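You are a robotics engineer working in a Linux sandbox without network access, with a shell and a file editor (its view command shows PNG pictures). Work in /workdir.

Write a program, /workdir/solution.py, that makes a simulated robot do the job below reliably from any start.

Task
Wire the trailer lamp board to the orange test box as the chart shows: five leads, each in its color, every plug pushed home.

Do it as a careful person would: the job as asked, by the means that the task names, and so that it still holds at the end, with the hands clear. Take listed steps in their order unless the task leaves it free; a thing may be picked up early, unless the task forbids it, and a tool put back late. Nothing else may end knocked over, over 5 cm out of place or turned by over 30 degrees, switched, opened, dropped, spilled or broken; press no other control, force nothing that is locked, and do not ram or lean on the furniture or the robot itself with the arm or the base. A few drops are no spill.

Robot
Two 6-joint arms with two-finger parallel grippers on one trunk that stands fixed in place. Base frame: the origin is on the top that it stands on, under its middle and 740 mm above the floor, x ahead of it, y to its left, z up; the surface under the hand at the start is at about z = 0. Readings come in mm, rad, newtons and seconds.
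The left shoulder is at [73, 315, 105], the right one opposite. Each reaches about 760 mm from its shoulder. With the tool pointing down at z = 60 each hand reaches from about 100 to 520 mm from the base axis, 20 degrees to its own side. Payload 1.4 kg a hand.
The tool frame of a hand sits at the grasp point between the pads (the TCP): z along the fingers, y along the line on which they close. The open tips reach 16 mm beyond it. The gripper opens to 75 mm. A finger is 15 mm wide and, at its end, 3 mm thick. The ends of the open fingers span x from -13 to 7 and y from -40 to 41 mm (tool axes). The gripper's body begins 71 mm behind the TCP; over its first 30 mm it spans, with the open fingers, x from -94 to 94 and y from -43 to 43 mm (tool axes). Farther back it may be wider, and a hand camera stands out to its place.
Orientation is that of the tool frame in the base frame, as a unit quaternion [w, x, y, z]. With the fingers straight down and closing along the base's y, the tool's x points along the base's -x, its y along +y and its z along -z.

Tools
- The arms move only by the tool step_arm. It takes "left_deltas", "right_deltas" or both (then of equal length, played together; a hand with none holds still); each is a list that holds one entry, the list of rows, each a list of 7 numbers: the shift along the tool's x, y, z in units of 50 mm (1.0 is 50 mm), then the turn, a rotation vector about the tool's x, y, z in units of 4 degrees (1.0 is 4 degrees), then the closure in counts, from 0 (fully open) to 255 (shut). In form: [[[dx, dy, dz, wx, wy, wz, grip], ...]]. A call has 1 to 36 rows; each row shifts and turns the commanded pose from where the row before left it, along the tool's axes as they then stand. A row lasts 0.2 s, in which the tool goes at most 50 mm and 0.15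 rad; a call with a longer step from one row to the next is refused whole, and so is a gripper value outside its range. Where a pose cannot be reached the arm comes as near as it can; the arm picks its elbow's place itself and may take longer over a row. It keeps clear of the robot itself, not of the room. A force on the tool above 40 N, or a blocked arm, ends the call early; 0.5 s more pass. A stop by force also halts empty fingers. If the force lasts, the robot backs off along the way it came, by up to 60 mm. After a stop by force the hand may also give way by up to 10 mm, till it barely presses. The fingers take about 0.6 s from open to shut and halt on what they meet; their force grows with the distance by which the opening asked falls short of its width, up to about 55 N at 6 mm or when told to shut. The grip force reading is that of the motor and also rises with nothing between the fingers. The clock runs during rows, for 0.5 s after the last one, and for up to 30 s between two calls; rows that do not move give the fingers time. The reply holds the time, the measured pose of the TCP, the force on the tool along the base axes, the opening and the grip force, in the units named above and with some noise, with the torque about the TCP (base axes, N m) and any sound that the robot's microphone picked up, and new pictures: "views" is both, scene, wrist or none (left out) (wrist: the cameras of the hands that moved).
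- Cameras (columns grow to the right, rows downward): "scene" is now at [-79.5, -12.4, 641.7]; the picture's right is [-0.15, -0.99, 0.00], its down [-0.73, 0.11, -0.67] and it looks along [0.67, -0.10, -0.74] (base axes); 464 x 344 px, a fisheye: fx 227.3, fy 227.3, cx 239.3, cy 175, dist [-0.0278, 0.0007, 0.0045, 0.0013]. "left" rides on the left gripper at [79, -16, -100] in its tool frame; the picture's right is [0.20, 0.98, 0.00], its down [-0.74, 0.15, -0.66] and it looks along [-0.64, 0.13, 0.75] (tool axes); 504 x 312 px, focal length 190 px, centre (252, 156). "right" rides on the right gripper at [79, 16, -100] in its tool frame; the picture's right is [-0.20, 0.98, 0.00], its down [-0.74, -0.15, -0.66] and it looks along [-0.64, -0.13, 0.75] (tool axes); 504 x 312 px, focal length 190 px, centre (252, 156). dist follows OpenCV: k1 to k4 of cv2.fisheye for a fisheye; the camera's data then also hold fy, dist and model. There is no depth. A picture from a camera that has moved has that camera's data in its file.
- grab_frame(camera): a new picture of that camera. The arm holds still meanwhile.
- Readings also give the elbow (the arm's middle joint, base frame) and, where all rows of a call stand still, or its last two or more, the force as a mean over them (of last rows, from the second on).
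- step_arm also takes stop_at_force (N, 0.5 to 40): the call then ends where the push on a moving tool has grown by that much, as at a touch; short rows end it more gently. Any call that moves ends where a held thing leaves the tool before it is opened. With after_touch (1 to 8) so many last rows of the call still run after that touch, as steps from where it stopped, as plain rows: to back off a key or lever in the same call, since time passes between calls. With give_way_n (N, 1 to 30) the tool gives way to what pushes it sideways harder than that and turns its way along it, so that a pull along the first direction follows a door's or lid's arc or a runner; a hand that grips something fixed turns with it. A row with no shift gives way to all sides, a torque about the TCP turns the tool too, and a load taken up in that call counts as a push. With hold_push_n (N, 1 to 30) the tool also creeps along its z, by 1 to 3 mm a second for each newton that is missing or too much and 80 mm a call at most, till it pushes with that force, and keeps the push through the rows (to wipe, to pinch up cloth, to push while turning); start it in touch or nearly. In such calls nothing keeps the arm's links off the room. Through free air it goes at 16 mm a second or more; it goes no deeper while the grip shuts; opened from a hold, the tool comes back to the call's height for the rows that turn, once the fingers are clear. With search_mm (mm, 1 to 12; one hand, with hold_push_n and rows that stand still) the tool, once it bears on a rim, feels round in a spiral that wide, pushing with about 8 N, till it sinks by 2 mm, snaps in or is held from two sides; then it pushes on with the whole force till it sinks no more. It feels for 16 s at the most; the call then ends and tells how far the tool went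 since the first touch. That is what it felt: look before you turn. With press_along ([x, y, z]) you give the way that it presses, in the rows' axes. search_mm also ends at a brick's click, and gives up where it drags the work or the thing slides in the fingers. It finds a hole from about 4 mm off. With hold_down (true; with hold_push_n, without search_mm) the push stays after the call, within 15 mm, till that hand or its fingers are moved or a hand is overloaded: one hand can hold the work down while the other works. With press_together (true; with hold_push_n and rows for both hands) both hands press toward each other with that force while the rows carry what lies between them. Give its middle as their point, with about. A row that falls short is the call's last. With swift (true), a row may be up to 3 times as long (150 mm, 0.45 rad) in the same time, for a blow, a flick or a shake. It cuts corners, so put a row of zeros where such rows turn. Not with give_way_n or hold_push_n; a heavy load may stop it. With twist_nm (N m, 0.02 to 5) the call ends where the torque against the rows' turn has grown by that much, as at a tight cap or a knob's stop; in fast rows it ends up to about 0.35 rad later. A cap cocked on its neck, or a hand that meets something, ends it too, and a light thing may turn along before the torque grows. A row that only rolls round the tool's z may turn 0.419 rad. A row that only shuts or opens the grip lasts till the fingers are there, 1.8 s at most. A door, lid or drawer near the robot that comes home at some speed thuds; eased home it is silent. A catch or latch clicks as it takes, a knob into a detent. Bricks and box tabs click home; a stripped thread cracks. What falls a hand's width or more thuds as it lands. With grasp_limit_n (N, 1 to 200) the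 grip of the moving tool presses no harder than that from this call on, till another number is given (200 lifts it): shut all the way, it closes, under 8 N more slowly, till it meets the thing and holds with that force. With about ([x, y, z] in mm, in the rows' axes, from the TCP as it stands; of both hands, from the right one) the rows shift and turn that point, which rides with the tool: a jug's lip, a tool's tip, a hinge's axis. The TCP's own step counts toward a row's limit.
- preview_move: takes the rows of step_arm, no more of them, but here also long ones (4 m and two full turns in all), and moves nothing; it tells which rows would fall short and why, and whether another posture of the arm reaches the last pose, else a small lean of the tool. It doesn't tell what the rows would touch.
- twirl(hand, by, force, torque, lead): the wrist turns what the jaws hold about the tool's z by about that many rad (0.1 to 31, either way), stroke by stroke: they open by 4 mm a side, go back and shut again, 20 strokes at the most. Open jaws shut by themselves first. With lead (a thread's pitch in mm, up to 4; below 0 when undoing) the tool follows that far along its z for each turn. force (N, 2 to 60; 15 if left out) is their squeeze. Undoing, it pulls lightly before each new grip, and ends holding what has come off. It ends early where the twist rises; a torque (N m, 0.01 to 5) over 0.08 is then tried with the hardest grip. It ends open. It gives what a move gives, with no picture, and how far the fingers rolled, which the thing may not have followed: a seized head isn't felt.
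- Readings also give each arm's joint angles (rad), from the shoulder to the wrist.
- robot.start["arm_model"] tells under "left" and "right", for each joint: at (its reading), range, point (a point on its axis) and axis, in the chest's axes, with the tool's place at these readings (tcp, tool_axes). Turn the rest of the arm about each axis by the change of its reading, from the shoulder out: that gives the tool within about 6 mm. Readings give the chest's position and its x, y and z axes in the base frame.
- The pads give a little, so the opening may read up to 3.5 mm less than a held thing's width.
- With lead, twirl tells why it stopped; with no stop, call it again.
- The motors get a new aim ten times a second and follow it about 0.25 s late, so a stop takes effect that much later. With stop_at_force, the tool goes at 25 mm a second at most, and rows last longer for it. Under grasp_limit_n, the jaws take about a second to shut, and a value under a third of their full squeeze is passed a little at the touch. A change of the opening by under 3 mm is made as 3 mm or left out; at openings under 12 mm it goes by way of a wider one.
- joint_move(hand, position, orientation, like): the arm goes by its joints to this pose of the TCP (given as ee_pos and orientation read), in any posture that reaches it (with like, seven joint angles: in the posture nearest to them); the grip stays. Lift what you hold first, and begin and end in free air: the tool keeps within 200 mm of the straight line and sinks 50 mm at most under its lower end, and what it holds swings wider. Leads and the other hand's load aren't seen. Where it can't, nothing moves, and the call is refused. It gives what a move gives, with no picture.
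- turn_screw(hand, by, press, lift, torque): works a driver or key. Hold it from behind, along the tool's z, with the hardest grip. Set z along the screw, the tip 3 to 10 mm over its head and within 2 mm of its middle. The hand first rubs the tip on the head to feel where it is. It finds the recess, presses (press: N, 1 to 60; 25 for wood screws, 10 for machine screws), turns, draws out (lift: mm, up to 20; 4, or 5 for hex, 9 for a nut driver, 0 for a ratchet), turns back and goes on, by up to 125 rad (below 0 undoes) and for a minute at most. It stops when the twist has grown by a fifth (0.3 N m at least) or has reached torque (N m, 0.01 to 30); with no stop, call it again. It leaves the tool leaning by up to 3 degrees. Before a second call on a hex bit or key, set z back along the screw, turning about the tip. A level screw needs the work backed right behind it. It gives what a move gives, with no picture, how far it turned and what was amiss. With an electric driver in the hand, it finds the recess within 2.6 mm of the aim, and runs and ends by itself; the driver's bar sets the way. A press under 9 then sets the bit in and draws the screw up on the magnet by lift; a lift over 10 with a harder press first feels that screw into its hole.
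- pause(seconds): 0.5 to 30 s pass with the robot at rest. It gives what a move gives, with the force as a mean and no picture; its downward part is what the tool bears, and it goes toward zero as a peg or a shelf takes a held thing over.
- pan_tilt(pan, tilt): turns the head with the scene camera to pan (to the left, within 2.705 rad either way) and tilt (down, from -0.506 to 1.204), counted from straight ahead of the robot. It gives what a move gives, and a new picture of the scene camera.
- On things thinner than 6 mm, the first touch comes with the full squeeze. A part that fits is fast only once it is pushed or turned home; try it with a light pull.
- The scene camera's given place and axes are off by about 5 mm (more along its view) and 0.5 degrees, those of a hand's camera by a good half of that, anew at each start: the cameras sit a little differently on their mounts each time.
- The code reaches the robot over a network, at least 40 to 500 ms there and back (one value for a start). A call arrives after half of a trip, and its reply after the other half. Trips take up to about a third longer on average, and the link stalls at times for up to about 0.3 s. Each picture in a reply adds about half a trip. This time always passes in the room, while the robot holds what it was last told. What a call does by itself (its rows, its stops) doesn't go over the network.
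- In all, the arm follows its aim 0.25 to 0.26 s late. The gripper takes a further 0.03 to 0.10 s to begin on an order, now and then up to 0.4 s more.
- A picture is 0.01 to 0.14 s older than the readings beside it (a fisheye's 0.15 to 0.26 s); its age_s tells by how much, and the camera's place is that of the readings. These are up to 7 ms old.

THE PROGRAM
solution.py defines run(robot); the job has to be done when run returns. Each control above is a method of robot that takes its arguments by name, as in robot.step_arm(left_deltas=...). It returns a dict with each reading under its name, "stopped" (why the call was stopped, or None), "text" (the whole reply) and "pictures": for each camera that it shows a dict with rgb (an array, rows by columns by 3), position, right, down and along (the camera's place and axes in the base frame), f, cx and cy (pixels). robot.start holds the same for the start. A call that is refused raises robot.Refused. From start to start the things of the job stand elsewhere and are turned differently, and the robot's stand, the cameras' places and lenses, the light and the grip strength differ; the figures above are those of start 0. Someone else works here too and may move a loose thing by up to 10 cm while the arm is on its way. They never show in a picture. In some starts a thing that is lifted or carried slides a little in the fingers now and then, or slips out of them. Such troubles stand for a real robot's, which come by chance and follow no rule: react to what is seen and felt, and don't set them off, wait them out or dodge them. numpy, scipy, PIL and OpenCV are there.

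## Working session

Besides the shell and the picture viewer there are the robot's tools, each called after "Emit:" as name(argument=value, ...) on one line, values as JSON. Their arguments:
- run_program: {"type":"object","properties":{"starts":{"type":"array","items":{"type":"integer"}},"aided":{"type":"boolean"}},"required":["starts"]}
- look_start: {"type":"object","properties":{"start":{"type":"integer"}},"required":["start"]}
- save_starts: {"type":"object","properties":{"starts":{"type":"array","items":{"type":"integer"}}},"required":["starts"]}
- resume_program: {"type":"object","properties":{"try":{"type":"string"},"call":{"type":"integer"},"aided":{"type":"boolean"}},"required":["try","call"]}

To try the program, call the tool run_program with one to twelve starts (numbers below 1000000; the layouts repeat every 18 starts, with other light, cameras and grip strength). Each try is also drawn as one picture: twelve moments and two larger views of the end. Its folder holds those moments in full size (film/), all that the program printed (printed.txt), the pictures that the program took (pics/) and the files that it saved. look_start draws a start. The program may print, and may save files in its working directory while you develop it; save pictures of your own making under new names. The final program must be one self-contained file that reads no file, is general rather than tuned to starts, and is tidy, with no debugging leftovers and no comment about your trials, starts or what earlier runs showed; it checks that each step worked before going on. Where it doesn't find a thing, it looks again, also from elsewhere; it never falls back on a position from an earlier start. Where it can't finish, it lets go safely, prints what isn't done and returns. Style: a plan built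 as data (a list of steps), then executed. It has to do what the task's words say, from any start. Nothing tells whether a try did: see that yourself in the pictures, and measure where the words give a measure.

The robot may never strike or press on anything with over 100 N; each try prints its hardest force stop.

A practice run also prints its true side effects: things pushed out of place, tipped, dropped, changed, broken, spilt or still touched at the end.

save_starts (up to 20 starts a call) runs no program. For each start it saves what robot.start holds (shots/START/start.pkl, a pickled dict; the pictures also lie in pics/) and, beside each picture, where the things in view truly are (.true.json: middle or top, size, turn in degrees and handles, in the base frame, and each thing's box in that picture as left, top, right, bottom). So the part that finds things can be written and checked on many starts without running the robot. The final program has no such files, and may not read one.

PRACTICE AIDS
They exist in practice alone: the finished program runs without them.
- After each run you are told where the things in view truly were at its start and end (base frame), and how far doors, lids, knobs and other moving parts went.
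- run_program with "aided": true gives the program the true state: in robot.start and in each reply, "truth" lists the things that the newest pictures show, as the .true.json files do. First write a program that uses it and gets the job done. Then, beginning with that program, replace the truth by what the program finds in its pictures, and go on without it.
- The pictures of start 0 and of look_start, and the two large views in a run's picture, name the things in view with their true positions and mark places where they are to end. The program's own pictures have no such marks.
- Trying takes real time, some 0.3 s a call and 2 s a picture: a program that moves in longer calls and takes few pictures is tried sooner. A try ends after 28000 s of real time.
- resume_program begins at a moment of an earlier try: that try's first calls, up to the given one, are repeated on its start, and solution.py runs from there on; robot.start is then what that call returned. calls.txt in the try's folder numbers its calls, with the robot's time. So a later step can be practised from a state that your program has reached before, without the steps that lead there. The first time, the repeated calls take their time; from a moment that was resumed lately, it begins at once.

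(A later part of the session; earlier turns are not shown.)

```bash
cd /workdir; cat src/c_plug.py src/d_hand.py
```

```text
# ---------------------------------------------------------------- plugs
# A plug's frame lies in the middle of the sleeve's front face, with z along the pin.

SLEEVE, RADIUS, PIN = 28.0, 6.5, 14.0
TAIL, CORD = np.array([0.0, 0.0, -38.0]), 330.0

# Log ratios red/green and blue/green against the bare table's, from the full colour to that with gloss or glare on it;
# how far each ratio may be off, the least brightness, and how sharply such a plug stands out from the table.
COLOURS = {
    "white": ((-0.18, 0.22), (-0.23, 0.27), (0.085, 0.12), 110, 1.8),
    "brown": ((0.30, -0.12), (0.15, 0.09), (0.10, 0.12), 45, 0.85),
    "yellow": ((0.02, -1.40), (-0.12, -0.62), (0.14, 0.24), 70, 1.4),
    "green": ((-1.05, -0.40), (-0.70, -0.20), (0.38, 0.32), 35, 1.15),
    "blue": ((-0.75, 0.98), (-0.55, 0.78), (0.36, 0.36), 45, 1.3),
}


def chroma(rgb):
    logs = np.log(np.maximum(rgb, 0, dtype=np.float32) + 4)
    return logs[..., [0, 2]] - logs[..., [1]]


def likeness(rgb, colour, table):
    """How much each pixel looks like a lead of this colour, from 0 to 1."""
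    full, pale, spread, least, _ = COLOURS[colour]
    smooth = cv2.GaussianBlur(rgb.astype(np.float32), (0, 0), 0.6)
    off, span = (chroma(smooth) - table - full) / spread, np.subtract(pale, full) / spread
    off = size(off - np.clip(off @ span / (span @ span), 0, 1)[..., None] * span)
    return (np.clip((smooth.max(2) - least) / 30 + 0.5, 0, 1) / (1 + off ** 4)).astype(np.float32)


def plug_edges():
    """Places on a plug's outline (along, across, toward the eye), their outward ways, weights and kinds."""
    edges = []
    for side in (1, -1):
        edges += [(along, side * RADIUS, 0, 0, side, 1.0, 0) for along in np.linspace(-25, -1.5, 10)]
        edges += [(along, side * radius, 0, 0, side, 0.5, 0) for along, radius in ((-32, 3.3), (-35, 2.9))]
        edges += [(0, side * RADIUS * np.sin(a), RADIUS * np.cos(a), 1, 0, 1.0, 1) for a in (0.3, 0.55, 0.8, 1.05)]
        edges += [(-SLEEVE, side * 6.2 * np.sin(a), 6.2 * np.cos(a), -1, 0, 1.0, 2) for a in (0.85, 1.1)]
        edges += [(along, side * 1.9, 0, 0, side, 0.8, 3) for along in (4, 6.5, 9, 11.5)]
    edges.append((PIN, 0, 0, 1, 0, 2.5, 3))
    return np.array(edges)


EDGES = plug_edges()


class PlugSight:
    """Scores poses of a plug of one colour against a picture."""

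    def __init__(self, picture, colour, table):
        self.picture, self.contrast = picture, COLOURS[colour][-1]
        rgb = picture.rgb.astype(np.float32)
        self.like = likeness(rgb, colour, table)
        metal = np.clip((rgb[..., 2] - 0.85 * np.exp(table[1] - table[0]) * rgb[..., 0] - 15) / 30, 0, 1)
        self.rgb, self.kinds = rgb, np.dstack([self.like, cv2.GaussianBlur(metal.astype(np.float32), (0, 0), 0.6)])

    def score(self, plugs, blur=1.0):
        along, across, toward, out_along, out_across, weight, kind = EDGES.T
        local = inv(self.picture.camera) @ plugs
        front, axis = local[:, None, :3, 3], local[:, None, :3, 2]
        side = unit(np.cross(axis, front))
        facing = np.sign(-(axis * front).sum(-1))
        toward = toward * np.where(kind == 2, facing, 1)
        points = front + along[:, None] * axis + across[:, None] * side + toward[..., None] * np.cross(axis, side)
        outward = out_along[:, None] * axis + out_across[:, None] * side
        pixels = self.picture.project(points, np.eye(4))
        way = self.picture.project(points + outward, np.eye(4)) - pixels
        scale = size(way)[..., None] + 1e-6
        way = blur * way / scale
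        step = size(sample(self.rgb, pixels + 0.8 * way) - sample(self.rgb, pixels - 0.8 * way))
        depth = np.where(kind[:, None] == 3, np.minimum(1.5 * scale / blur, 2.0), np.minimum(3.5 * scale / blur, 2.0))
        inner, outer = sample(self.kinds, pixels - depth * way), sample(self.kinds, pixels + 2.0 * way)
        inner, outer = [np.where(kind == 3, values[..., 1], values[..., 0]) for values in (inner, outer)]
        belongs = inner * (1 - np.where(kind == 1, 0.3, 0.9) * outer) * self.picture.holds(pixels)
        return (belongs * (0.3 + np.log1p(step / 20)) / 1.5) @ weight / weight.sum() / self.contrast

    def patch(self, plugs, along, across):
        """The likeness on a grid that lies along each plug and faces the camera."""
        local = inv(self.picture.camera) @ plugs
        front, axis = local[:, None, :3, 3], local[:, None, :3, 2]
        grid = np.array(list(product(along, across)))
        pixels = self.picture.project(front + grid[:, :1] * axis + grid[:, 1:] * unit(np.cross(axis, front)), np.eye(4))
        return (sample(self.like, pixels) * self.picture.holds(pixels)).reshape(-1, len(along), len(across))

    def credit(self, plugs):
        """How much each looks like a whole plug: solid, wider than its tail, with a cord behind it and none in front."""
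        solid = self.patch(plugs, np.linspace(-24, -7, 6), (-3.5, 0, 3.5)).mean((1, 2))
        beside = self.patch(plugs, np.linspace(-36, 6, 8), (-11, 11)).mean((1, 2))
        cord = self.patch(plugs, (-34, -39, -44, -49), np.linspace(-6, 6, 7)).max(2).mean(1)
        ahead = self.patch(plugs, (19, 22, 25, 28), np.linspace(-5, 5, 7)).max(2).mean(1)
        return np.clip(solid, 0, 1) ** 2 * (1 - beside) * (0.6 + 0.4 * cord) * (1 - 0.5 * ahead)

    def lying(self, height, allowed):
        """All plugs that lie level at a height and on allowed places, each with its score, the best first."""
        picture = self.picture
        thick = cv2.distanceTransform((self.like > 0.4).astype(np.uint8), cv2.DIST_L2, 5)
        rows, columns = np.nonzero((thick == cv2.dilate(thick, np.ones((5, 5)))) & (thick > 1.9))
        if not len(rows):
            return []
        points = picture.on_level(np.c_[columns, rows] + 0.5, height)
        radii = thick[rows, columns] * apply(inv(picture.camera), points)[:, 2] / picture.f
        heading, slide, shift = np.reshape(np.meshgrid(rad(np.arange(0, 360, 8)), np.arange(4, 25, 3), (-2, 0, 2)), (3, -1))
        ways = about(2, heading) @ about(1, np.pi / 2) @ pose(np.c_[0 * slide, shift, slide])
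        found, tried, kept = [], [], []
        for point in points[(radii > 3.3) & (radii < 13) & (size(points - picture.camera[:3, 3]) < 380) & allowed(points)]:
            if any(size(point - other) < 9 for other in tried):
                continue
            tried.append(point)
            starts = pose(point) @ ways
            scores = self.score(starts, 2.0) * self.credit(starts)
            if scores.max() > 0.17:
                plug, score = fit_plug([self], starts[scores.argmax()], (0, 2, 3, 0.12, 0, 0), pull=0.002)
                found.append((score * self.credit(plug[None])[0], plug))
        for score, plug in sorted(found, key=lambda item: -item[0]):
            if score > 0.3 and not any(overlap(plug, other) for _, other in kept):
                kept.append((score, plug))
        return kept


def fit_plug(sights, guess, spread, pull=0.01):
    """The plug's pose that suits some pictures best; spread: shifts along and turns about the guess's x, y and z."""
    def poses(x):
        return guess @ pose(x[:, :3] * spread[:3], x[:, 3:] * spread[3:])

    def score(x, blur):
        return np.mean([sight.score(poses(x), blur) for sight in sights], 0)

    x = np.zeros(6)
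    for blur, width in ((2.0, 1.0), (1.0, 0.25)):
        x, _ = maximise(lambda x: score(x, blur) - pull * size(x) ** 2, x, [width] * 6, rounds=7)
    return poses(x[None])[0], score(x[None], 1.0)[0]


def middle(plug):
    return apply(plug, [0, 0, -SLEEVE / 2])


def overlap(plug, other):
    body = [[0, 0, -6], [0, 0, -14], [0, 0, -22]]
    return size(apply(plug, body)[:, None] - apply(other, body)).min() < 9.5


# ---------------------------------------------------------------- hands

HAND_BALLS = np.array([[1, 0, 8, 10], [-6, 0, -10, 20], [-16, 0, -36, 29], [-8, 24, -76, 24], [-8, -24, -76, 24],
                       [-78, 24, -76, 24], [-78, -24, -76, 24], [-44, 0, -70, 42], [-80, 0, -104, 20],
                       [-44, 0, -125, 33], [-44, 0, -166, 36], [25, 0, -123, 12], [55, 0, -119, 16], [90, 0, -110, 30]])
BACKLASH = rad([0.12, 0.05, 0.02, 0.03, 0.07, 0.05])
STIFFNESS = np.array([45, 45, 50, 17, 12, 8]) * 1000
JOINT_SETS = np.array(list(product((0, 1), repeat=6)))


class Hand:
    """One arm with its gripper and camera. Poses are true ones: corrected for the joints' offsets and the foot's place."""

    def __init__(self, robot, side):
        self.robot, self.side, self.chain = robot, side, Chain(robot.start, side)
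        self.offsets, self.foot, self.grip = np.zeros(6), np.eye(4), 0
        self.heading, self.bias = np.zeros(6), np.zeros((2, 6))
        self.hold = self.kind = self.table = self.lit = None
        self.snapped = False
        self.q = self.aim = np.array(robot.start[f"{side}_joint angles"])[Chain.JOINTS]
        self.note(robot.start)
        data = robot.start["pictures"][side]
        self.mount = inv(self.pose) @ frame(data["position"], data["right"], data["down"], data["along"])
        self.relax()

    def note(self, reply):
        self.reply = reply
        self.reading = np.array(reply[f"{self.side}_joint angles"])[Chain.JOINTS]
        self.q = np.clip(self.q, self.reading - BACKLASH, self.reading + BACKLASH)
        self.opening = reply[f"{self.side}_opening"]
        return reply

    def forward(self, q):
        return self.foot @ self.chain.forward(q + self.offsets)

    @property
    def pose(self):
        return self.forward(self.q)

    def joints(self, T):
        return self.chain.inverse(inv(self.foot) @ T, self.offsets)

    def balls(self, q):
        """Centres and radii of balls that cover the hand and then the arm."""
        links, points = [self.foot @ link for link in self.chain.shifts(q + self.offsets)], self.chain.points
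        share = np.linspace(0, 1, 5)[:, None]
        parts = [apply(links[5] @ self.chain.rest, HAND_BALLS[:, :3]), apply(links[3], points[4:5]),
                 apply(links[2], points[3] + share * (points[2] - points[3])),
                 apply(links[1], points[2] + share[1:] * (points[1] - points[2]))]
        return np.concatenate(parts, -2), np.r_[HAND_BALLS[:, 3], 38, [42] * 9]

    def friction(self, q):
        """How far each joint trails its aim, going up and going down."""
        reach = size((apply(self.chain.forward(q), self.chain.wrist) - self.chain.base)[:2])
        return self.bias + [[1], [-1]] * (BACKLASH + rad([0.33, max(0.3, reach / 320 - 0.2), 0.82, 0.9, 0.65, 0.52]))

    def send(self, rows, **options):
        """Plays rows of shift (mm) and turn (rad); gives the reason if they were cut short."""
        rows = [[*(row[:3] / 50), *(row[3:] / rad(4)), self.grip] for row in np.asarray(rows, float)]
        for first in range(0, len(rows), 36):
            part = np.array(rows[first:first + 36]).tolist()
            reply = self.note(self.robot.step_arm(**{f"{self.side}_deltas": [part]}, **options))
            self.snapped |= "heard: snap" in reply["text"]
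            if reply["stopped"] or "out of reach" in reply["text"]:
                self.relax()
                return reply["stopped"] or "out of reach"
        return None

    def relax(self):
        """Sets the arm's aim to where it is."""
        self.aim, self.heading = self.reading, np.zeros(6)
        T = self.chain.forward(self.aim)
        with suppress(self.robot.Refused):
            self.note(self.robot.joint_move(hand=self.side, position=T[:3, 3].tolist(), like=self.reply[f"{self.side}_joint angles"],
                                            orientation=np.roll(Rotation.from_matrix(T[:3, :3]).as_quat(), 1).tolist()))

    def follow(self, path, pace=25, free=True, load=0):
        """Goes through joint angles, leading each joint by its friction; in free air it learns that friction."""
        aims, last = [self.aim], self.q
        for q in path:
            moving = np.abs(q - last) > rad(0.03)
            self.heading = np.where(moving, np.sign(q - last), self.heading)
            up, down = self.friction(q)
            aim = q + load + (up + down) / 2 + np.where(moving, 0.5, 0.3) * self.heading * (up - down)
            aim = np.clip(aim, *(self.chain.limits + [0.01, -0.01]).T)
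            ends = self.chain.forward(np.linspace(aims[-1], aim, 9))
            change = inv(ends[:-1]) @ ends[1:]
            count = 8 * max(size(change[:, :3, 3]).max(), 300 * size(turn_of(change)).max()) / pace
            aims += list(np.linspace(aims[-1], aim, int(count) + 2)[1:])
            last = q
        poses = self.chain.forward(np.array(aims + aims[-1:] * (3 if len(aims) > 5 else 1)))
        change = inv(poses[:-1]) @ poses[1:]
        self.aim = aims[-1]
        if len(path) > 1:
            self.q = path[-2]
        stopped = self.send(np.c_[change[:, :3, 3], turn_of(change)])
        if stopped:
            raise Trouble(f"the {self.side} arm was stopped: {stopped}")
        LOG[-1].update(aim=self.aim, goal=last, side=self.side, q=self.q, pace=pace, free=free)  #dev
        if free and pace > 12:
            self.bias = 0.5 * self.bias
        elif free:
            used = moving & (self.heading == [[1], [-1]])
            self.bias = np.clip(self.bias + 0.7 * used * (last - self.q), -rad(1), rad(1))

    def press(self, T, force, point=(0, 0, 15), pace=4):
        """Goes to a pose in which a point of the hand bears down with about this force, leading the soft joints to suit."""
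        levers = (apply(self.forward(self.q + 1e-3 * np.eye(6)), point) - apply(self.pose, point))[:, 2] / 1e-3
        self.line(T, pace, free=False, load=-force * levers / STIFFNESS)

    def line(self, T, pace=12, free=True, load=0):
        """Goes straight to a pose."""
        start = self.pose
        shift, turn = T[:3, 3] - start[:3, 3], turn_of(inv(start) @ T)
        share = np.linspace(0, 1, int(max(size(shift) / 12, size(turn) / 0.1)) + 2)[1:, None]
        path, room = self.joints(pose(share * shift) @ start @ pose(turn=share * turn))
        if room.min() < 0:
            raise Trouble(f"the {self.side} hand can't reach its goal")
        self.follow(path, pace, free, load)

    def settle(self, T, point=(0, 0, 12), within=1.2):
        """Brings a point of the hand to its place at the pose T, by those joints that do it most exactly."""
        def miss(q):
            now = self.forward(q)
            return np.concatenate([apply(T, point) - apply(now, point), 25 * turn_of(T @ inv(now))], -1)

        for _ in range(6):
            error = miss(self.q)
            TRACE.append(size(error))  #dev
            if size(error) < within:
                break
            levers = (error - miss(self.q + 1e-3 * np.eye(6))).T / 1e-3
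            used = levers * JOINT_SETS[:, None, :]
            across = np.swapaxes(used, 1, 2)
            steps = np.linalg.solve(across @ used + 200 * np.eye(6), across @ error[:, None])[..., 0]
            left = size(steps @ levers.T - error) ** 2 + (used ** 2).sum((1, 2)) * rad(0.12) ** 2
            if left.argmin() == 0:
                break
            self.follow([self.q + steps[left.argmin()]], pace=12)
        say('   settle', np.array(TRACE), ''); TRACE.clear()  #dev
        if size(miss(self.q)) > 9:
            raise Trouble(f"something holds the {self.side} hand back")

    def open_to(self, width):
        self.grip = round(255 * (1 - width / 75))
        self.send(np.zeros((2, 6)))

    def look(self):
        self.send(np.zeros((1, 6)), views="wrist")
        pictures = self.reply.get("pictures") or self.robot.grab_frame(camera=self.side)["pictures"]
        return Picture(pictures[self.side], self.pose @ self.mount, self.q)

    def sight(self, colour):
        return PlugSight(self.look(), colour, self.table)
```

```bash
cd /workdir; cat src/e_bench.py
```

```text
# ---------------------------------------------------------------- the bench

CHART = {"white": "GROUND", "brown": "TAIL", "yellow": "LEFT", "green": "RIGHT", "blue": "BACKUP"}

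# The sockets' labels, with their places along the row (mm to the left).
BOX_SOCKETS = {"GROUND": 100, "TAIL": 50, "LEFT": 0, "RIGHT": -50, "BACKUP": -100}
BOARD_SOCKETS = {"LEFT": 150, "BACKUP": 70, "GROUND": 0, "TAIL": -70, "RIGHT": -150}

GENTLY = 14  # mm a row


class Panel:
    """A row of five sockets. Its frame lies under the middle one, x away from the labels, y along the row."""

    def __init__(self, name, orange, height, labels, solids):
        self.name, self.orange, self.height, self.solids = name, orange, height, solids
        self.labels, self.row = list(labels), np.array([[0, y, height] for y in labels.values()], float)
        self.place = self.pattern = None

    def frame(self, place=None):
        x, y, turn = self.place if place is None else place
        return pose([x, y, 0], [0, 0, turn])

    def sockets(self, place=None):
        return apply(self.frame(place), self.row)

    def under(self, points):
        """Whether the panel's level top is under these points."""
        low, high = np.array(self.solids[0])[:, :2]
        return box_distance(apply(inv(self.frame()), points)[..., :2], low, np.minimum(high, [35, 999])) < 0

    def rings(self, picture, reach):
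        """The empty sockets of this panel that a picture shows within some reach of their expected places."""
        sockets = self.sockets()
        rings = find_rings(picture, self.height, sockets.min(0) - reach - 12, sockets.max(0) + reach + 12)
        if not len(rings):
            return rings
        around = picture.project(rings[:, None] + [[0, 14, 0], [0, -14, 0], [14, 0, 0]])
        redness = np.median(sample(picture.rgb[..., 0] * 1.0 - picture.rgb[..., 2], around), 1)
        return rings[(redness > 70) == self.orange]

    def whole_row(self, picture):
        """Pixels of all five sockets by their number, known by their spacing; empty if one is missing."""
        rings, length = self.rings(picture, 90), self.row[0, 1] - self.row[-1, 1]
        for first, last in permutations(rings, 2):
            if abs(size(first - last) / length - 1) < 0.15 and first[1] > last[1]:
                gaps = size((first + last) / 2 + (self.row[:, 1:2] * (first - last) / length)[:, None] - rings)
                if gaps.min(1).max() < 0.04 * length:
                    return dict(enumerate(picture.project(rings[gaps.argmin(1)])))
        return {}

    def seen(self, picture, reach=16):
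        """Pixels of the sockets that are seen near their expected places, by their number."""
        rings = self.rings(picture, reach)
        gaps = size(rings[:, None] - self.sockets())
        return {gap.argmin(): pixel for gap, pixel in zip(gaps, picture.project(rings)) if gap.min() < reach}

    def marks(self, picture, margin=0, turn=0.0):
        """The light and dark marks on the panel's top and a margin round it, as from above, and where the picture shows them."""
        low, high = np.array(self.solids[0])
        grid = level_grid(self.height, low - margin, np.minimum(high, [30, 999, 999]) + margin, 1.5)
        pixels = picture.project(grid, inv(self.frame(self.place + [0, 0, turn])) @ picture.camera)
        grey = sample(picture.rgb.mean(2), pixels)
        return np.clip((grey - cv2.GaussianBlur(grey, (0, 0), 3)) / 25, -1, 1), picture.holds(pixels)

    def learn(self, pictures):
        """Keeps the pattern of the labels and, as they are all alike, more faintly of the rings."""
        marks, shown = zip(*[self.marks(picture) for picture in pictures])
        self.pattern = np.ma.median(np.ma.array(marks, mask=~np.array(shown)), 0).filled(0).astype(np.float32)
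        self.pattern[-27:] *= 0.5

    def moved(self, picture, reach=120):
        """Whether the panel's pattern shows clearly elsewhere; if so, that becomes its place."""
        turns = rad(np.arange(-21, 22, 1.5))
        scores = np.array([cv2.matchTemplate(np.multiply(*self.marks(picture, reach, turn)), self.pattern, cv2.TM_CCORR)
                           for turn in turns]) / np.sum(self.pattern ** 2)
        shifts = level_grid(0, (-reach, -reach), (reach + 1, reach + 1), 1.5)
        staying = scores[np.abs(turns) < rad(4)][:, size(shifts) < 12].max()
        turn, row, column = np.unravel_index(scores.argmax(), scores.shape)
        self.stats = staying, scores[:, size(shifts) > 20].max()  #dev
        if scores.max() < max(0.33, 1.4 * staying):
            return False
        self.place = self.place + [0, 0, turns[turn]]
        self.place[:2] = apply(self.frame(), shifts[row, column])[:2]
        return True


class Bench:
    """What is known of the two hands and the things between them."""

    def __init__(self, robot):
        self.robot = robot
        self.left, self.right = self.hands = Hand(robot, "left"), Hand(robot, "right")
        self.box = Panel("test box", True, 48.5, BOX_SOCKETS, [([-52, -130, 0], [29, 130, 48])])
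        self.board = Panel("lamp board", False, 39.0, BOARD_SOCKETS,
                           [([-39, -210, 0], [77, 210, 39]), ([35, -210, 0], [77, 210, 92]), ([135, -250, 0], [290, 250, 275])])
        self.panels = self.box, self.board
        self.plugged, self.last_seen, self.missed = {}, {}, []
        self.colour = self.edges = None

    @property
    def state(self):
        """How the left and the right hand hold the lead at hand and how many of its ends are set; None till the panels are known."""
        return None if self.box.pattern is None else (self.left.kind, self.right.kind, len(self.own_sockets()))

    def other(self, hand):
        return self.right if hand is self.left else self.left

    def seats(self, colour):
        return [(panel, panel.labels.index(CHART[colour])) for panel in self.panels]

    def own_sockets(self):
        """Panel and number of the sockets in which the lead at hand is set."""
        return [seat for seat, colour in self.plugged.items() if colour == self.colour]

    def slack(self, hand, T):
        """How much cord is to spare with a hand at some poses, where the lead's other end is held or set."""
        other = self.other(hand)
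        anchors = [panel.sockets()[index] + 70 * UP for panel, index in self.own_sockets()]
        anchors += [apply(other.pose @ other.hold, TAIL)] if other.kind else []
        if not (anchors and hand.kind):
            return np.full(T.shape[:-2], CORD)
        return CORD - size(apply(T @ hand.hold, TAIL) - anchors[0])

    def on_table(self, points):
        """How far inside the table's outline some points are."""
        return -(points[..., :2] @ self.edges[:, :2].T + self.edges[:, 2]).max(-1)

    def off_panels(self, points):
        """Distance of points from the head's post, the panels, the chart and the plugs set so far."""
        gaps = [size(points[..., :2] - [-80, 0]) - 100]
        for panel in self.panels:
            if panel.place is not None:
                local = apply(inv(panel.frame()), points)
                gaps += [box_distance(local, low, high) for low, high in panel.solids]
                gaps += [box_distance(local - panel.row[index], [-7, -7, 0], [7, 7, 45])
                         for owner, index in self.plugged if owner is panel]
        return np.min(gaps, 0)

    def over_cords(self, hand, q):
        """Distance of the arm from the space in which the cords of plugs that are set may stand."""
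        centres, radii = hand.balls(q)
        gaps = [box_distance(centres - panel.sockets()[index], [-60, -60, -200], [60, 60, 75]) for panel, index in self.plugged]
        return (np.min(gaps + [centres[..., 2]], 0) - radii).min(-1)

    def clearance(self, hand, q, first=0):
        """Distance of the arm from the things on the bench, leaving out its first balls, and of the hand from its arm."""
        centres, radii = hand.balls(q)
        count = len(HAND_BALLS)
        own = size(centres[..., :count, None, :] - centres[..., None, -4:, :]) - radii[:count, None] - 66
        foot = box_distance(centres[..., :count, :] - hand.chain.base, [-50, -50, 0], [50, 50, 130]) - radii[:count] - 22
        free = np.minimum(centres[..., 2], self.off_panels(centres))
        return np.min([(free - radii)[..., first:].min(-1), own.min((-1, -2)), foot.min(-1)], 0)

    def apart(self, hand, q, other_q=None, first=0):
        """Distance between the arms, leaving out the first balls of each against those of the other."""
        other = self.other(hand)
        (centres, radii), (others, _) = hand.balls(q), other.balls(other.q if other_q is None else other_q)
        radii[len(HAND_BALLS):] += 18
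        gaps = size(centres[..., :, None, :] - others[..., None, :, :]) - radii[:, None] - radii
        gaps[..., :first, :first] = np.inf
        return gaps.min((-1, -2))

    def travel(self, hand, goal, margin=30, pace=30):
        """Goes to joint angles, straight or by the shortest detour that keeps clear."""
        def shortfall(routes):
            share = np.linspace(0, 1, 12)[:, None]
            q = (routes[:, :-1, None] * (1 - share) + routes[:, 1:, None] * share).reshape(len(routes), -1, 6)
            T = hand.forward(q)
            tips = T[..., :3, 3]
            gone = np.cumsum(size(np.diff(tips, axis=1, prepend=tips[:, :1])), 1)
            lack = 0
            for room in (self.clearance(hand, q), self.apart(hand, q), self.over_cords(hand, q), self.slack(hand, T)):
                need = np.minimum(room[:, :1] + 0.3 * gone, room[:, -1:] + 0.3 * (gone[:, -1:] - gone))
                lack = lack + np.maximum(np.minimum(need, margin) - room - 2, 0).max(1)
            return 100 * lack + gone[:, -1] + 60 * size(np.diff(q, axis=1)).sum(1), lack

        def routes(vias):
            vias = np.clip(vias.reshape(-1, 2, 6), *(hand.chain.limits + [0.08, -0.08]).T)
            return np.concatenate([np.tile(hand.q, (len(vias), 1, 1)), vias, np.tile(goal, (len(vias), 1, 1))], 1)

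        if self.slack(hand, hand.forward(goal)) < min(self.slack(hand, hand.pose), 0) - 20:
            raise Trouble(f"the cord is too short for the {hand.side} hand's way")
        vias = np.linspace(hand.q, goal, 4)[1:3].ravel()
        if shortfall(routes(vias))[1][0] > 0:
            vias, _ = maximise(lambda tries: -shortfall(routes(tries))[0], vias, [0.25] * 12, rounds=7, count=150)
        if shortfall(routes(vias))[1][0] > margin / 2:
            raise Trouble(f"the {hand.side} arm finds no free way")
        hand.follow(routes(vias)[0, 1:], pace)

    def back_off(self, hand):
        """A short move back along the fingers or, where there is no room for it, toward the most room."""
        q, reach = hand.joints(backed(hand.pose, 45))
        q = np.vstack([hand.q, q, np.clip(hand.q + RANDOM.normal(0, 0.04, (300, 6)), *hand.chain.limits.T)])
        room = np.minimum(self.clearance(hand, q), self.apart(hand, q))
        hand.follow([q[1 if reach > 0.05 and room[1] > min(room[0], 15) else room.argmax()]], pace=GENTLY)

    def inspect(self, picture):
        """Follows a panel that has been moved and forgets plugs that have come out; tells whether all is as it was."""
        changes = [panel.name for panel in self.panels if panel.moved(picture)]
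        for panel in self.panels:
            changes += [self.plugged.pop((panel, index)) for index in panel.seen(picture, 8) if (panel, index) in self.plugged]
        if changes: say('CHANGES', changes, [p.place * [1, 1, 57.3] for p in self.panels])  #dev
        return not changes

    def park(self, hand, backing=0):
        """Takes a hand out of the way; gently, if a cord that the other hand holds could be caught on it."""
        side = np.sign(hand.chain.base[1])
        rest = hand.joints(leaning(hand.chain.base + [170, side * 150, 190], side * rad(42), rad(25)))[0]
        if size(rest - hand.q) > 0.1:
            for _ in range(backing):
                self.back_off(hand)
            self.travel(hand, rest, pace=GENTLY if self.other(hand).kind else 35)


def leaning(position, heading, lean, roll=0.0):
    """Fingers down, but leaning toward a heading; with no roll the camera is on the low side."""
    return pose(position) @ about(2, heading) @ about(1, np.pi - lean) @ about(2, roll)


def in_clear_view(hand, T, points):
    """Whether the camera of a hand at the pose T has these points in its picture and beyond its own fingers."""
    x, y, z = np.moveaxis(apply(inv(T @ hand.mount), points), -1, 0)
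    return (np.abs(x) < 1.15 * z) & (y > -0.68 * z) & (y < 0.45 * np.abs(x) - 0.32 * z) & (y < 0.5 * z)


# ---------------------------------------------------------------- finding the panels and the arms' errors

def head_view(bench, pan):
    """The head camera's picture, and a function that gives the pixels of points."""
    bench.robot.pan_tilt(pan=pan, tilt=1.0)
    bench.robot.pause(seconds=0.5)
    data = bench.robot.grab_frame(camera="scene")["pictures"]["scene"]
    camera = frame(data["position"], data["right"], data["down"], data["along"])
    lens = np.array([[data["f"], 0, data["cx"]], [0, data.get("fy", data["f"]), data["cy"]], [0, 0, 1]])

    def project(points):
        local = apply(inv(camera), points.reshape(-1, 3))
        pixels = cv2.fisheye.distortPoints((local[:, :2] / np.maximum(local[:, 2:], 1))[None], lens, np.array(data["dist"]))
        return pixels.reshape(points.shape[:-1] + (2,))

    return data["rgb"], project


def table_edges(rgb, project):
    """Lines round all that has the colour of the table between the arms."""
    grid = level_grid(0, (-150, -900), (800, 1100), 5)
    colours = chroma(cv2.GaussianBlur(sample(rgb, project(grid)), (0, 0), 1))
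    alike = size(colours - np.median(colours[size(grid - [60, 0, 0]) < 90], 0)) < 0.11
    _, labels, stats, _ = cv2.connectedComponentsWithStats(cv2.morphologyEx(alike.astype(np.uint8), cv2.MORPH_OPEN, np.ones((5, 5))))
    return ConvexHull(grid[(labels > 0) & (stats[labels, cv2.CC_STAT_AREA] > 300)][:, :2]).equations


def spot_box(bench):
    """Rough place of the orange box, from the head camera, which also shows the table's edges."""
    for pan in (0.2, -0.3, 0.7):
        rgb, project = head_view(bench, pan)
        bench.edges = table_edges(rgb, project)
        grid = level_grid(bench.box.height, (40, -400), (560, 650), 2)
        hue, saturation, value = cv2.split(cv2.cvtColor(sample(rgb, project(grid)), cv2.COLOR_RGB2HSV))
        orange = ((hue > 12) & (hue < 44) & (saturation > 0.67) & (value > 90)).astype(np.uint8)
        outlines, _ = cv2.findContours(cv2.morphologyEx(orange, cv2.MORPH_CLOSE, np.ones((5, 5))), cv2.RETR_EXTERNAL, cv2.CHAIN_APPROX_NONE)
        for outline in outlines:
            corners = cv2.boxPoints(cv2.minAreaRect(outline))[:, ::-1] * 2 + grid[0, 0, :2]
            short, long = sorted(np.diff(corners[:3], axis=0), key=size)
            if 230 < size(long) < 300 and 65 < size(short) < 130:
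                turn = np.arctan(-long[0] / long[1])
                return np.r_[corners.mean(0) + (size(short) / 2 - 29) * np.array([np.cos(turn), np.sin(turn)]), turn]
    raise Trouble("the orange test box is not in sight")


def survey_poses(bench, hand, count):
    """Well spread joint angles from which a hand's camera sees both rows of sockets."""
    sockets = np.vstack([panel.sockets() for panel in bench.panels])
    position = sockets.mean(0) * [1, 1, 0] + RANDOM.uniform([-200, -300, 120], [80, 300, 220], (30000, 3))
    outward = np.arctan2(*(position - hand.chain.base).T[1::-1])
    heading, lean, roll = RANDOM.uniform([-0.9, 0.1, -1.9], [0.9, 1.1, 1.9], (30000, 3)).T
    T = leaning(position, outward + heading, lean, roll)
    q, room = hand.joints(T)
    sight = (T @ hand.mount)[:, None, :3, 3] - sockets
    seen = in_clear_view(hand, T, sockets) & (sight[..., 2] / size(sight) ** 2 > 1 / 480)
    worth = seen.sum(1) + 3 * seen.reshape(-1, 2, 5).all(2).sum(1)
    good = np.flatnonzero((room > 0.15) & (worth > 3))
    good = good[(bench.clearance(hand, q[good]) > 45) & (bench.apart(hand, q[good]) > 60)]
    chosen = [good[np.argmax(worth[good] - size(sight[good]).max(1) / 1000)]]
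    while len(chosen) < count:
        novelty = size((q[good, None] - q[chosen]) * [2, 1.5, 1.5, 1, 1, 0.6]).min(1)
        chosen.append(good[np.argmax(novelty * worth[good])])
    route = [chosen.pop(0)]
    while chosen:
        route.append(chosen.pop(np.argmin(size(q[chosen] - q[route[-1]]))))
    return q[route]


def adjust(bench, views):
    """Fits both arms' errors and the panels' places to the rings seen; each view has a little play of its own."""
    spread = np.r_[0.012, 0.012, 0.012, 0.06, 0.06, 0.06, 12, 6, 3, 0.012, 0.012, 0.004, 0.004, 0.004]
    mounts = [hand.mount for hand in bench.hands]

    def misses(x):
        arms, places, plays = x[:28].reshape(2, 14), x[28:34].reshape(2, 3), x[34:].reshape(-1, 6)
        bench.box.place, bench.board.place = places
        sockets = {panel: panel.sockets() for panel in bench.panels}
        result = [(arms / spread).ravel(), plays.ravel() / 0.0015]
        for hand, mount, arm in zip(bench.hands, mounts, arms):
            hand.offsets = arm[:6]
            hand.foot = pose(hand.chain.base + arm[6:9], [*arm[9:11], 0]) @ pose(-hand.chain.base)
            hand.mount = pose([7, 0, 16], arm[11:]) @ pose([-7, 0, -16]) @ mount
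            own = [n for n, view in enumerate(views) if view[0] is hand]
            for n, camera in zip(own, hand.forward([views[n][1].q for n in own] + plays[own]) @ hand.mount):
                _, picture, rows = views[n]
                picture.camera = camera
                result += [(picture.project(sockets[panel][list(row)]) - list(row.values())).ravel() / 0.12
                           for panel, row in rows.items() if row]
        return np.concatenate(result)

    x = np.r_[np.zeros(28), bench.box.place, bench.board.place, np.zeros(6 * len(views))]
    for loss in ("linear", "soft_l1"):
        x = least_squares(misses, x, x_scale="jac", loss=loss, f_scale=2, max_nfev=6).x
    say(np.round(x[:28].reshape(2, 14) * np.r_[[57.3] * 6, 1, 1, 1, [57.3] * 5], 1).tolist(), 'play', np.degrees(x[34:].std()).round(2))  #dev
    return np.abs(misses(x))


def table_colour(bench, pictures):
    """The chroma of the bare table round the box."""
    points = apply(bench.box.frame(), level_grid(0, (-200, -400), (100, 400), 10).reshape(-1, 3))
    points = points[(points[:, 0] < bench.box.place[0] - 80) | (np.abs(points[:, 1] - bench.box.place[1]) > 250)]
    colours = np.vstack([sample(p.rgb, p.project(points)[None])[0, p.holds(p.project(points))] for p in pictures])
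    return np.median(chroma(colours[colours.max(1) > 90]), 0)


def calibrate(bench):
    """Finds the panels, and by their sockets the errors of both arms and their cameras."""
    bench.box.place = bench.board.place = None
    for hand in bench.hands:
        hand.offsets, hand.foot = np.zeros(6), np.eye(4)
        hand.follow(reaching(hand, hand.pose[:3, 3] * [1, 1, 0] + 190 * UP)[0], pace=30)
        bench.park(hand)
    bench.box.place = spot_box(bench)
    bench.board.place = bench.box.place + np.r_[115 * bench.box.frame()[:2, 0], 0]
    views = []
    for hand in bench.hands:
        pictures = []
        for q in survey_poses(bench, hand, 10):
            with suppress(Trouble):
                bench.travel(hand, q, margin=50, pace=40)
            pictures.append(hand.look())
            views.append((hand, pictures[-1], {panel: panel.whole_row(pictures[-1]) for panel in bench.panels}))
        hand.mount = place_by_fingers(pictures, hand.mount, hand.opening)
        bench.park(hand)
    first = adjust(bench, views)
    views = [(hand, picture, {panel: panel.seen(picture) for panel in bench.panels}) for hand, picture, _ in views]
    misses = adjust(bench, views)
    counts = [sum(len(rows[panel]) for owner, _, rows in views if owner is hand) for hand in bench.hands for panel in bench.panels]
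    say('fit', first.mean().round(2), counts)  #dev
    if max(first.mean(), misses.mean()) > 1 or min(counts) < 5:
        raise Trouble("the pictures of the sockets don't agree")
    for panel in bench.panels:
        panel.learn([picture for _, picture, _ in views])
    for hand in bench.hands:
        hand.table = table_colour(bench, [picture for owner, picture, _ in views if owner is hand])
    say('rings', [sum(map(len, rows.values())) for h, p, rows in views], 'miss', misses.mean().round(2), misses.max().round(1), 'box', bench.box.place * [1, 1, 57.3], 'board', bench.board.place * [1, 1, 57.3], 'table', [(h.table * 100).round() for h in bench.hands])  #dev
    STORE['views'] = [(h.side, p, {k.name: r for k, r in rows.items()}) for h, p, rows in views]  #dev
```

```bash
cd /workdir; cat src/f_grasp.py
```

```text
# ---------------------------------------------------------------- ways to hold a plug
# A hold is the plug's pose in the tool frame; its angle is that of the pin, from the fingers' way toward the camera.

HOIST = 520.0


def finger_span(z):
    """Where a finger begins and ends along the tool's x."""
    return np.interp(z, [-38, 15.3], [-50, -5.7]), np.interp(z, [-68, -5.7, 15.3], [12, 7.3, 6.1])


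def finger_rim():
    z = np.linspace(-30, 15.3, 90)
    back, front = finger_span(z)
    x = np.r_[back, np.linspace(back[-1], front[-1], 24), front]
    return np.c_[x, 0 * x, np.r_[z, [15.3] * 24, z]]


def hand_shape(opening):
    """Centres and radii of balls that follow the fingers closely, and then the rest of the hand."""
    z = 14.5 - np.cumsum([0, 3, 3.5, 4, 4.5, 5, 6, 7, 8, 9, 10, 11])
    radius = np.interp(z, [-68, -40, -20, 0, 16], [9, 7.5, 4.5, 2.5, 1.5])
    back, front = finger_span(z)
    balls = [np.c_[x, side * (opening / 2 + radius), z, radius]
             for side in (1, -1) for x in np.linspace(back + radius, front - radius, 5)]
    balls = np.vstack(balls + [HAND_BALLS[3:]])
    return balls[:, :3], balls[:, 3]


def hold_across(angle, by_pin, depth=6.0):
    """A hold across the pin or the sleeve, the fingertips reaching so deep past the axis, and the length that is held."""
    turn, way = about(1, angle), -np.sign(np.sin(angle))
    across, _, along = apply(inv(turn), finger_rim()).T
    axis = (way * across).max() - depth
    crossing = along[np.abs(way * across - axis) < 0.6]
    if by_pin:
        front = along[np.abs(way * across - axis) < RADIUS].min() - 2.5
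        return turn @ pose([way * axis, 0, front]), front + PIN - crossing.min()
    return turn @ pose([way * axis, 0, crossing.max() + 11]), min(np.ptp(crossing), SLEEVE - 11)


def hold_behind(angle):
    return pose([-1, 0, 8]) @ about(1, angle) @ pose([0, 0, 15])


def angle_of(hold):
    return np.arctan2(hold[0, 2], hold[2, 2])


def plan_pick(bench, hand, plug, by_pin):
    """The cost and hand pose of the best way to take a lying plug."""
    level = pose(plug[:3, 3]) @ about(2, np.arctan2(plug[1, 2], plug[0, 2])) @ about(1, np.pi / 2)
    tilt, ways = rad(np.arange(-24, 25, 4)), []
    balls, radii = hand_shape(24)
    for angle in rad(np.r_[55:135:5, -55:-135:-5]):
        hold, length = hold_across(angle, by_pin)
        T = level @ about(2, tilt + np.pi * (angle > 0)) @ inv(hold)
        (q, room), (_, room_above) = hand.joints(T), hand.joints(raised(T, 45))
        fingers = (bench.off_panels(apply(raised(T, 4), balls)) - radii).min(1)
        cost = (100 * short(np.minimum(room, room_above), 0.1) + short(bench.clearance(hand, q, 3), 8) + 3 * short(fingers, 3)
                + 2 * short(length, 10) + (tilt / rad(8)) ** 2 + (np.cos(angle) / 0.5) ** 2 + 30 * by_pin * short(-np.cos(angle), -0.15))
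        if bench.other(hand).kind:
            cost += 0.5 * short(bench.apart(hand, q), 25) + 6 * (angle > 0)
        ways.append((cost.min(), T[cost.argmin()]))
    return min(ways, key=lambda way: way[0])


def clutter(bench, eyes, points):
    """How far the lines of sight through some points are from ending on bare table."""
    rays = unit(points - eyes)
    lengths = (points[:, 2:] - [0, 45, 90]) / np.maximum(-rays[:, 2:], 0.2)
    behind = points[:, None] + lengths[..., None] * rays[:, None]
    bases = np.min([size(behind[..., :2] - hand.chain.base[:2]) for hand in bench.hands], 0)
    return 20 * short(-rays[:, 2], 0.7) + 0.05 * short(np.minimum(bench.off_panels(behind), bases - 70).min(1), 45)


def plan_meeting(bench, hold, place):
    """The right hand's pose and the left hand's roll round the plug, for passing it on near a place."""
    giver, taker = bench.right, bench.left
    rolls = rad(np.arange(0, 361, 10))
    (own, own_radii), (other, other_radii) = hand_shape(14), hand_shape(34)
    margin = np.where(own_radii > 10, 8, 0)[:, None] + np.where(other_radii > 10, 8, 0)
    links = giver.hold @ about(2, rolls) @ inv(hold)
    gaps = np.min([(size(own[:, None] - apply(backed(links, distance), other)[:, None]) - own_radii[:, None] - other_radii - margin).min((1, 2))
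                   for distance in (0, 15, 40)], 0)
    sleeve = apply(giver.hold, [0, 0, -18])
    rays = unit(sleeve - (backed(links, 14) @ taker.mount)[:, :3, 3])
    in_sight = (size(np.cross(own - sleeve, rays[:, None])) - own_radii).min(1)
    roll_costs = 2 * short(gaps, 7) + 0.15 * short(in_sight, 12)

    def poses(x):
        return leaning(x[:, :3], *x[:, 3:6].T)

    def worth(x):
        given = poses(x)
        plug = given @ giver.hold
        taken = plug @ about(2, x[:, 6]) @ inv(hold)
        (q, room), (taker_q, taker_room) = giver.joints(given), taker.joints(taken)
        room = np.min([room, taker_room, giver.joints(backed(given, 45))[1], taker.joints(backed(taken, 55))[1]], 0)
        cost = (100 * short(room, 0.2) + np.interp(x[:, 6] % (2 * np.pi), rolls, roll_costs)
                + (size((plug[:, :3, 3] - place) / [70, 70, 40])) ** 2 + 2 * taken[:, 2, 1] ** 2 + 20 * short(-given[:, 2, 2], 0.45)
                + clutter(bench, (taken @ taker.mount)[:, :3, 3], plug[:, :3, 3]) + 0.3 * size((q - giver.q)[:, 3:]) ** 2
                + np.interp(bench.slack(giver, given), [-200, 80, 130, CORD], [60, 0, 0, 10]))
        best = np.argsort(cost)[:400]
        q, taker_q, total = q[best], taker_q[best], np.full(len(x), 1e4)
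        total[best] = (cost[best] + short(bench.apart(taker, taker_q, q, first=len(HAND_BALLS)), 25)
                       + 0.3 * sum(short(bench.clearance(hand, angles), 50) + short(bench.over_cords(hand, angles), 20)
                                   for hand, angles in ((giver, q), (taker, taker_q))))
        return -total

    outward = np.arctan2(*(place - giver.chain.base)[1::-1])
    x = np.r_[place, outward, 0, 0, 0] + RANDOM.uniform([-90, -60, -30, -2.2, 0, -3.2, 0], [60, 60, 30, 2.2, 1.4, 3.2, 6.3], (30000, 7))
    ways = [maximise(worth, guess, [25, 25, 15, 0.15, 0.15, 0.15, 0.15], rounds=6) for guess in x[np.argsort(-worth(x))[:4]]]
    best, score = max(ways, key=lambda way: way[1])
    given = poses(best[None])[0]; plug = given @ giver.hold; taken = plug @ about(2, best[6]) @ inv(hold)  #dev
    say('   meet', round(np.degrees(angle_of(giver.hold))), 'cost', np.round([-w[1] for w in ways], 1), plug[:3, 3].round(), 'roll', np.degrees(best[6]).round(), 'pin', plug[:3, 2], 'giver', given[:3, 2], 'taker', taken[:3, 2])  #dev
    if score < -55:
        raise Trouble("the hands can't meet with the plug held like this")
    return poses(best[None])[0], best[6]


def reaching(hand, points):
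    """Joint angles that bring a hand to some points, and their room: the fingers as near to straight down as can be,
    and rolled so that the cord of a plug held from the back falls clear of them."""
    points = np.atleast_2d(points)
    outward = np.arctan2(*(points - hand.chain.base).T[1::-1])
    q, room = hand.joints(leaning(points[:, None], outward[:, None], rad(np.arange(0, 100, 5)), rad(-70) * (hand.kind == "back")))
    room = np.minimum(room, q[..., 2] - 0.45)
    chosen = np.arange(len(points)), np.minimum(room, 0.15).argmax(1)
    return q[chosen], room[chosen]


def aloft(hand, place):
    """Joint angles with which a lead hangs free of the bench, as near over a place as the arm reaches."""
    outward = (place - hand.chain.base) * [1, 1, 0]
    return reaching(hand, hand.chain.base + unit(outward) * np.clip(size(outward), 300, 480) + HOIST * UP)[0][0]


def bare(bench, points):
    """Distance of points on the table from its edges, the panels, the arms' feet and the other leads that lie about."""
    others = [place + [60, 0, 0] for colour, place in bench.last_seen.items()
              if colour != bench.colour and colour not in bench.plugged.values()]
    gaps = [size((points - hand.chain.base)[..., :2]) - 80 for hand in bench.hands] + [size(points - other) - 70 for other in others]
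    return np.min(gaps + [bench.off_panels(points), bench.on_table(points)], 0)


def plan_laying(bench, hand):
    """Where a hanging plug is let down for the right hand to take, and joint angles that swing down round that spot,
    so that the plug topples and trails, and then slacken the cord."""
    x, y, heading, height = RANDOM.uniform([20, -450, -np.pi, 100], [480, 150, np.pi, 200], (6000, 4)).T
    spot, way = np.c_[x, y, 0 * x], about(2, heading)[:, :3, 0]
    length = 320 if hand.kind == "back" else 360
    swing = np.linspace(0, np.arccos(height / length), 7)[..., None]
    arc = spot + length * (np.sin(swing) * way + np.cos(swing) * UP)
    path = np.concatenate([[spot + 410 * UP], arc, [arc[-1] - 50 * way]])
    (high, high_room), (far, far_room), (low, low_room) = [reaching(hand, path[n]) for n in (0, -2, -1)]
    strip = bare(bench, spot[:, None] + np.array([-40, 0, 60])[:, None] * way[:, None])
    cost = (100 * short(np.min([high_room, far_room, low_room], 0), 0.12) + 0.15 * short(strip, 110).max(1) + 0.04 * height
            + ((size(spot - bench.right.chain.base) - 330) / 50) ** 2 + (size(path[-1] - bench.box.frame()[:3, 3]) / 250) ** 2
            + 0.2 * sum(short(bench.clearance(hand, q), 35) + short(bench.over_cords(hand, q), 20) for q in (high, far, low))
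            + RANDOM.random(len(x)))
    if hand is bench.left:
        cost += 0.1 * short(bench.apart(hand, low, reaching(bench.right, spot + 50 * UP)[0]), 100)
    best = cost.argmin()
    say('   laying', cost.min().round(1), spot[best, :2].round(), np.degrees(heading[best]).round(), path[-1, best].round(), strip[best].min().round())  #dev
    return spot[best], reaching(hand, path[:, best])[0]


def plan_waiting(bench, poses):
    """Joint angles at which the right hand holds its end of the lead while the left hand goes through some poses."""
    hand, tails = bench.right, apply(poses @ bench.left.hold, TAIL)
    x = RANDOM.uniform([-280, -280, 60, -0.5, 0, -2], [150, 100, 170, 0.5, 0.6, 2], (8000, 6))
    position = tails[-1] * [1, 1, 0] + x[:, :3]
    T = leaning(position, np.arctan2(*(position - hand.chain.base).T[1::-1]) + x[:, 3], x[:, 4], x[:, 5])
    q, room = hand.joints(T)
    cords = tails - apply(T @ hand.hold, TAIL)[:, None]
    cost = (100 * short(room, 0.15) + 0.3 * short(CORD - size(cords).max(1), 90) + size(q - hand.q) ** 2
            + 4 * (unit(cords[:, -1]) * (T @ hand.hold)[:, :3, 2]).sum(1) + 0.2 * short(tails[:, 1].min() - position[:, 1], 60))
    best = np.argsort(cost)[:1000]
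    q = q[best]
    cost = cost[best] + 0.3 * (short(bench.clearance(hand, q), 40) + short(bench.over_cords(hand, q), 20)
                               + short(bench.apart(hand, (q + hand.q) / 2), 40)
                               + sum(short(bench.apart(hand, q, other), 55) for other in bench.left.joints(poses)[0]))
    say('   waiting', cost.min().round(1), position[best[cost.argmin()]].round(), size(cords[best[cost.argmin()]]).round())  #dev
    return q[cost.argmin()]


def upright(position, turn=0.0):
    """A plug with its pin down."""
    return pose(position) @ about(2, turn) @ about(1, np.pi)


def plan_insertion(bench, hand, hold, socket):
    """The turn about the vertical with which a held plug is best set in a socket, and how high above it can be reached."""
    turns, heights = rad(np.arange(-180, 180, 5)), np.arange(0, 101, 20)
    T = upright(socket, turns) @ inv(hold)
    q, room = hand.joints(np.array([raised(T, height) for height in heights]))
    room = np.minimum.accumulate(room)
    sight_lines = socket + np.linspace(0.2, 0.8, 7)[:, None, None] * ((raised(T, PIN) @ hand.mount)[:, :3, 3] - socket)
    outward = np.arctan2(*(socket - hand.chain.base)[1::-1])
    cost = (100 * short(room[3], 0.2) + 10 * short(room[-1], 0.1) + 0.5 * short(bench.clearance(hand, q[0], 2), 25)
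            + short(bench.off_panels(sight_lines).min(0), 9) - 2 * np.cos(turns - outward))
    best = cost.argmin()
    say('   insertion cost', cost.min().round(1), 'turn', np.degrees(turns[best]).round(), 'outward', np.degrees(outward).round(), heights[max(np.sum(room[:, best] > 0.05) - 1, 0)])  #dev
    return turns[best], heights[max(np.sum(room[:, best] > 0.05) - 1, 0)]
```

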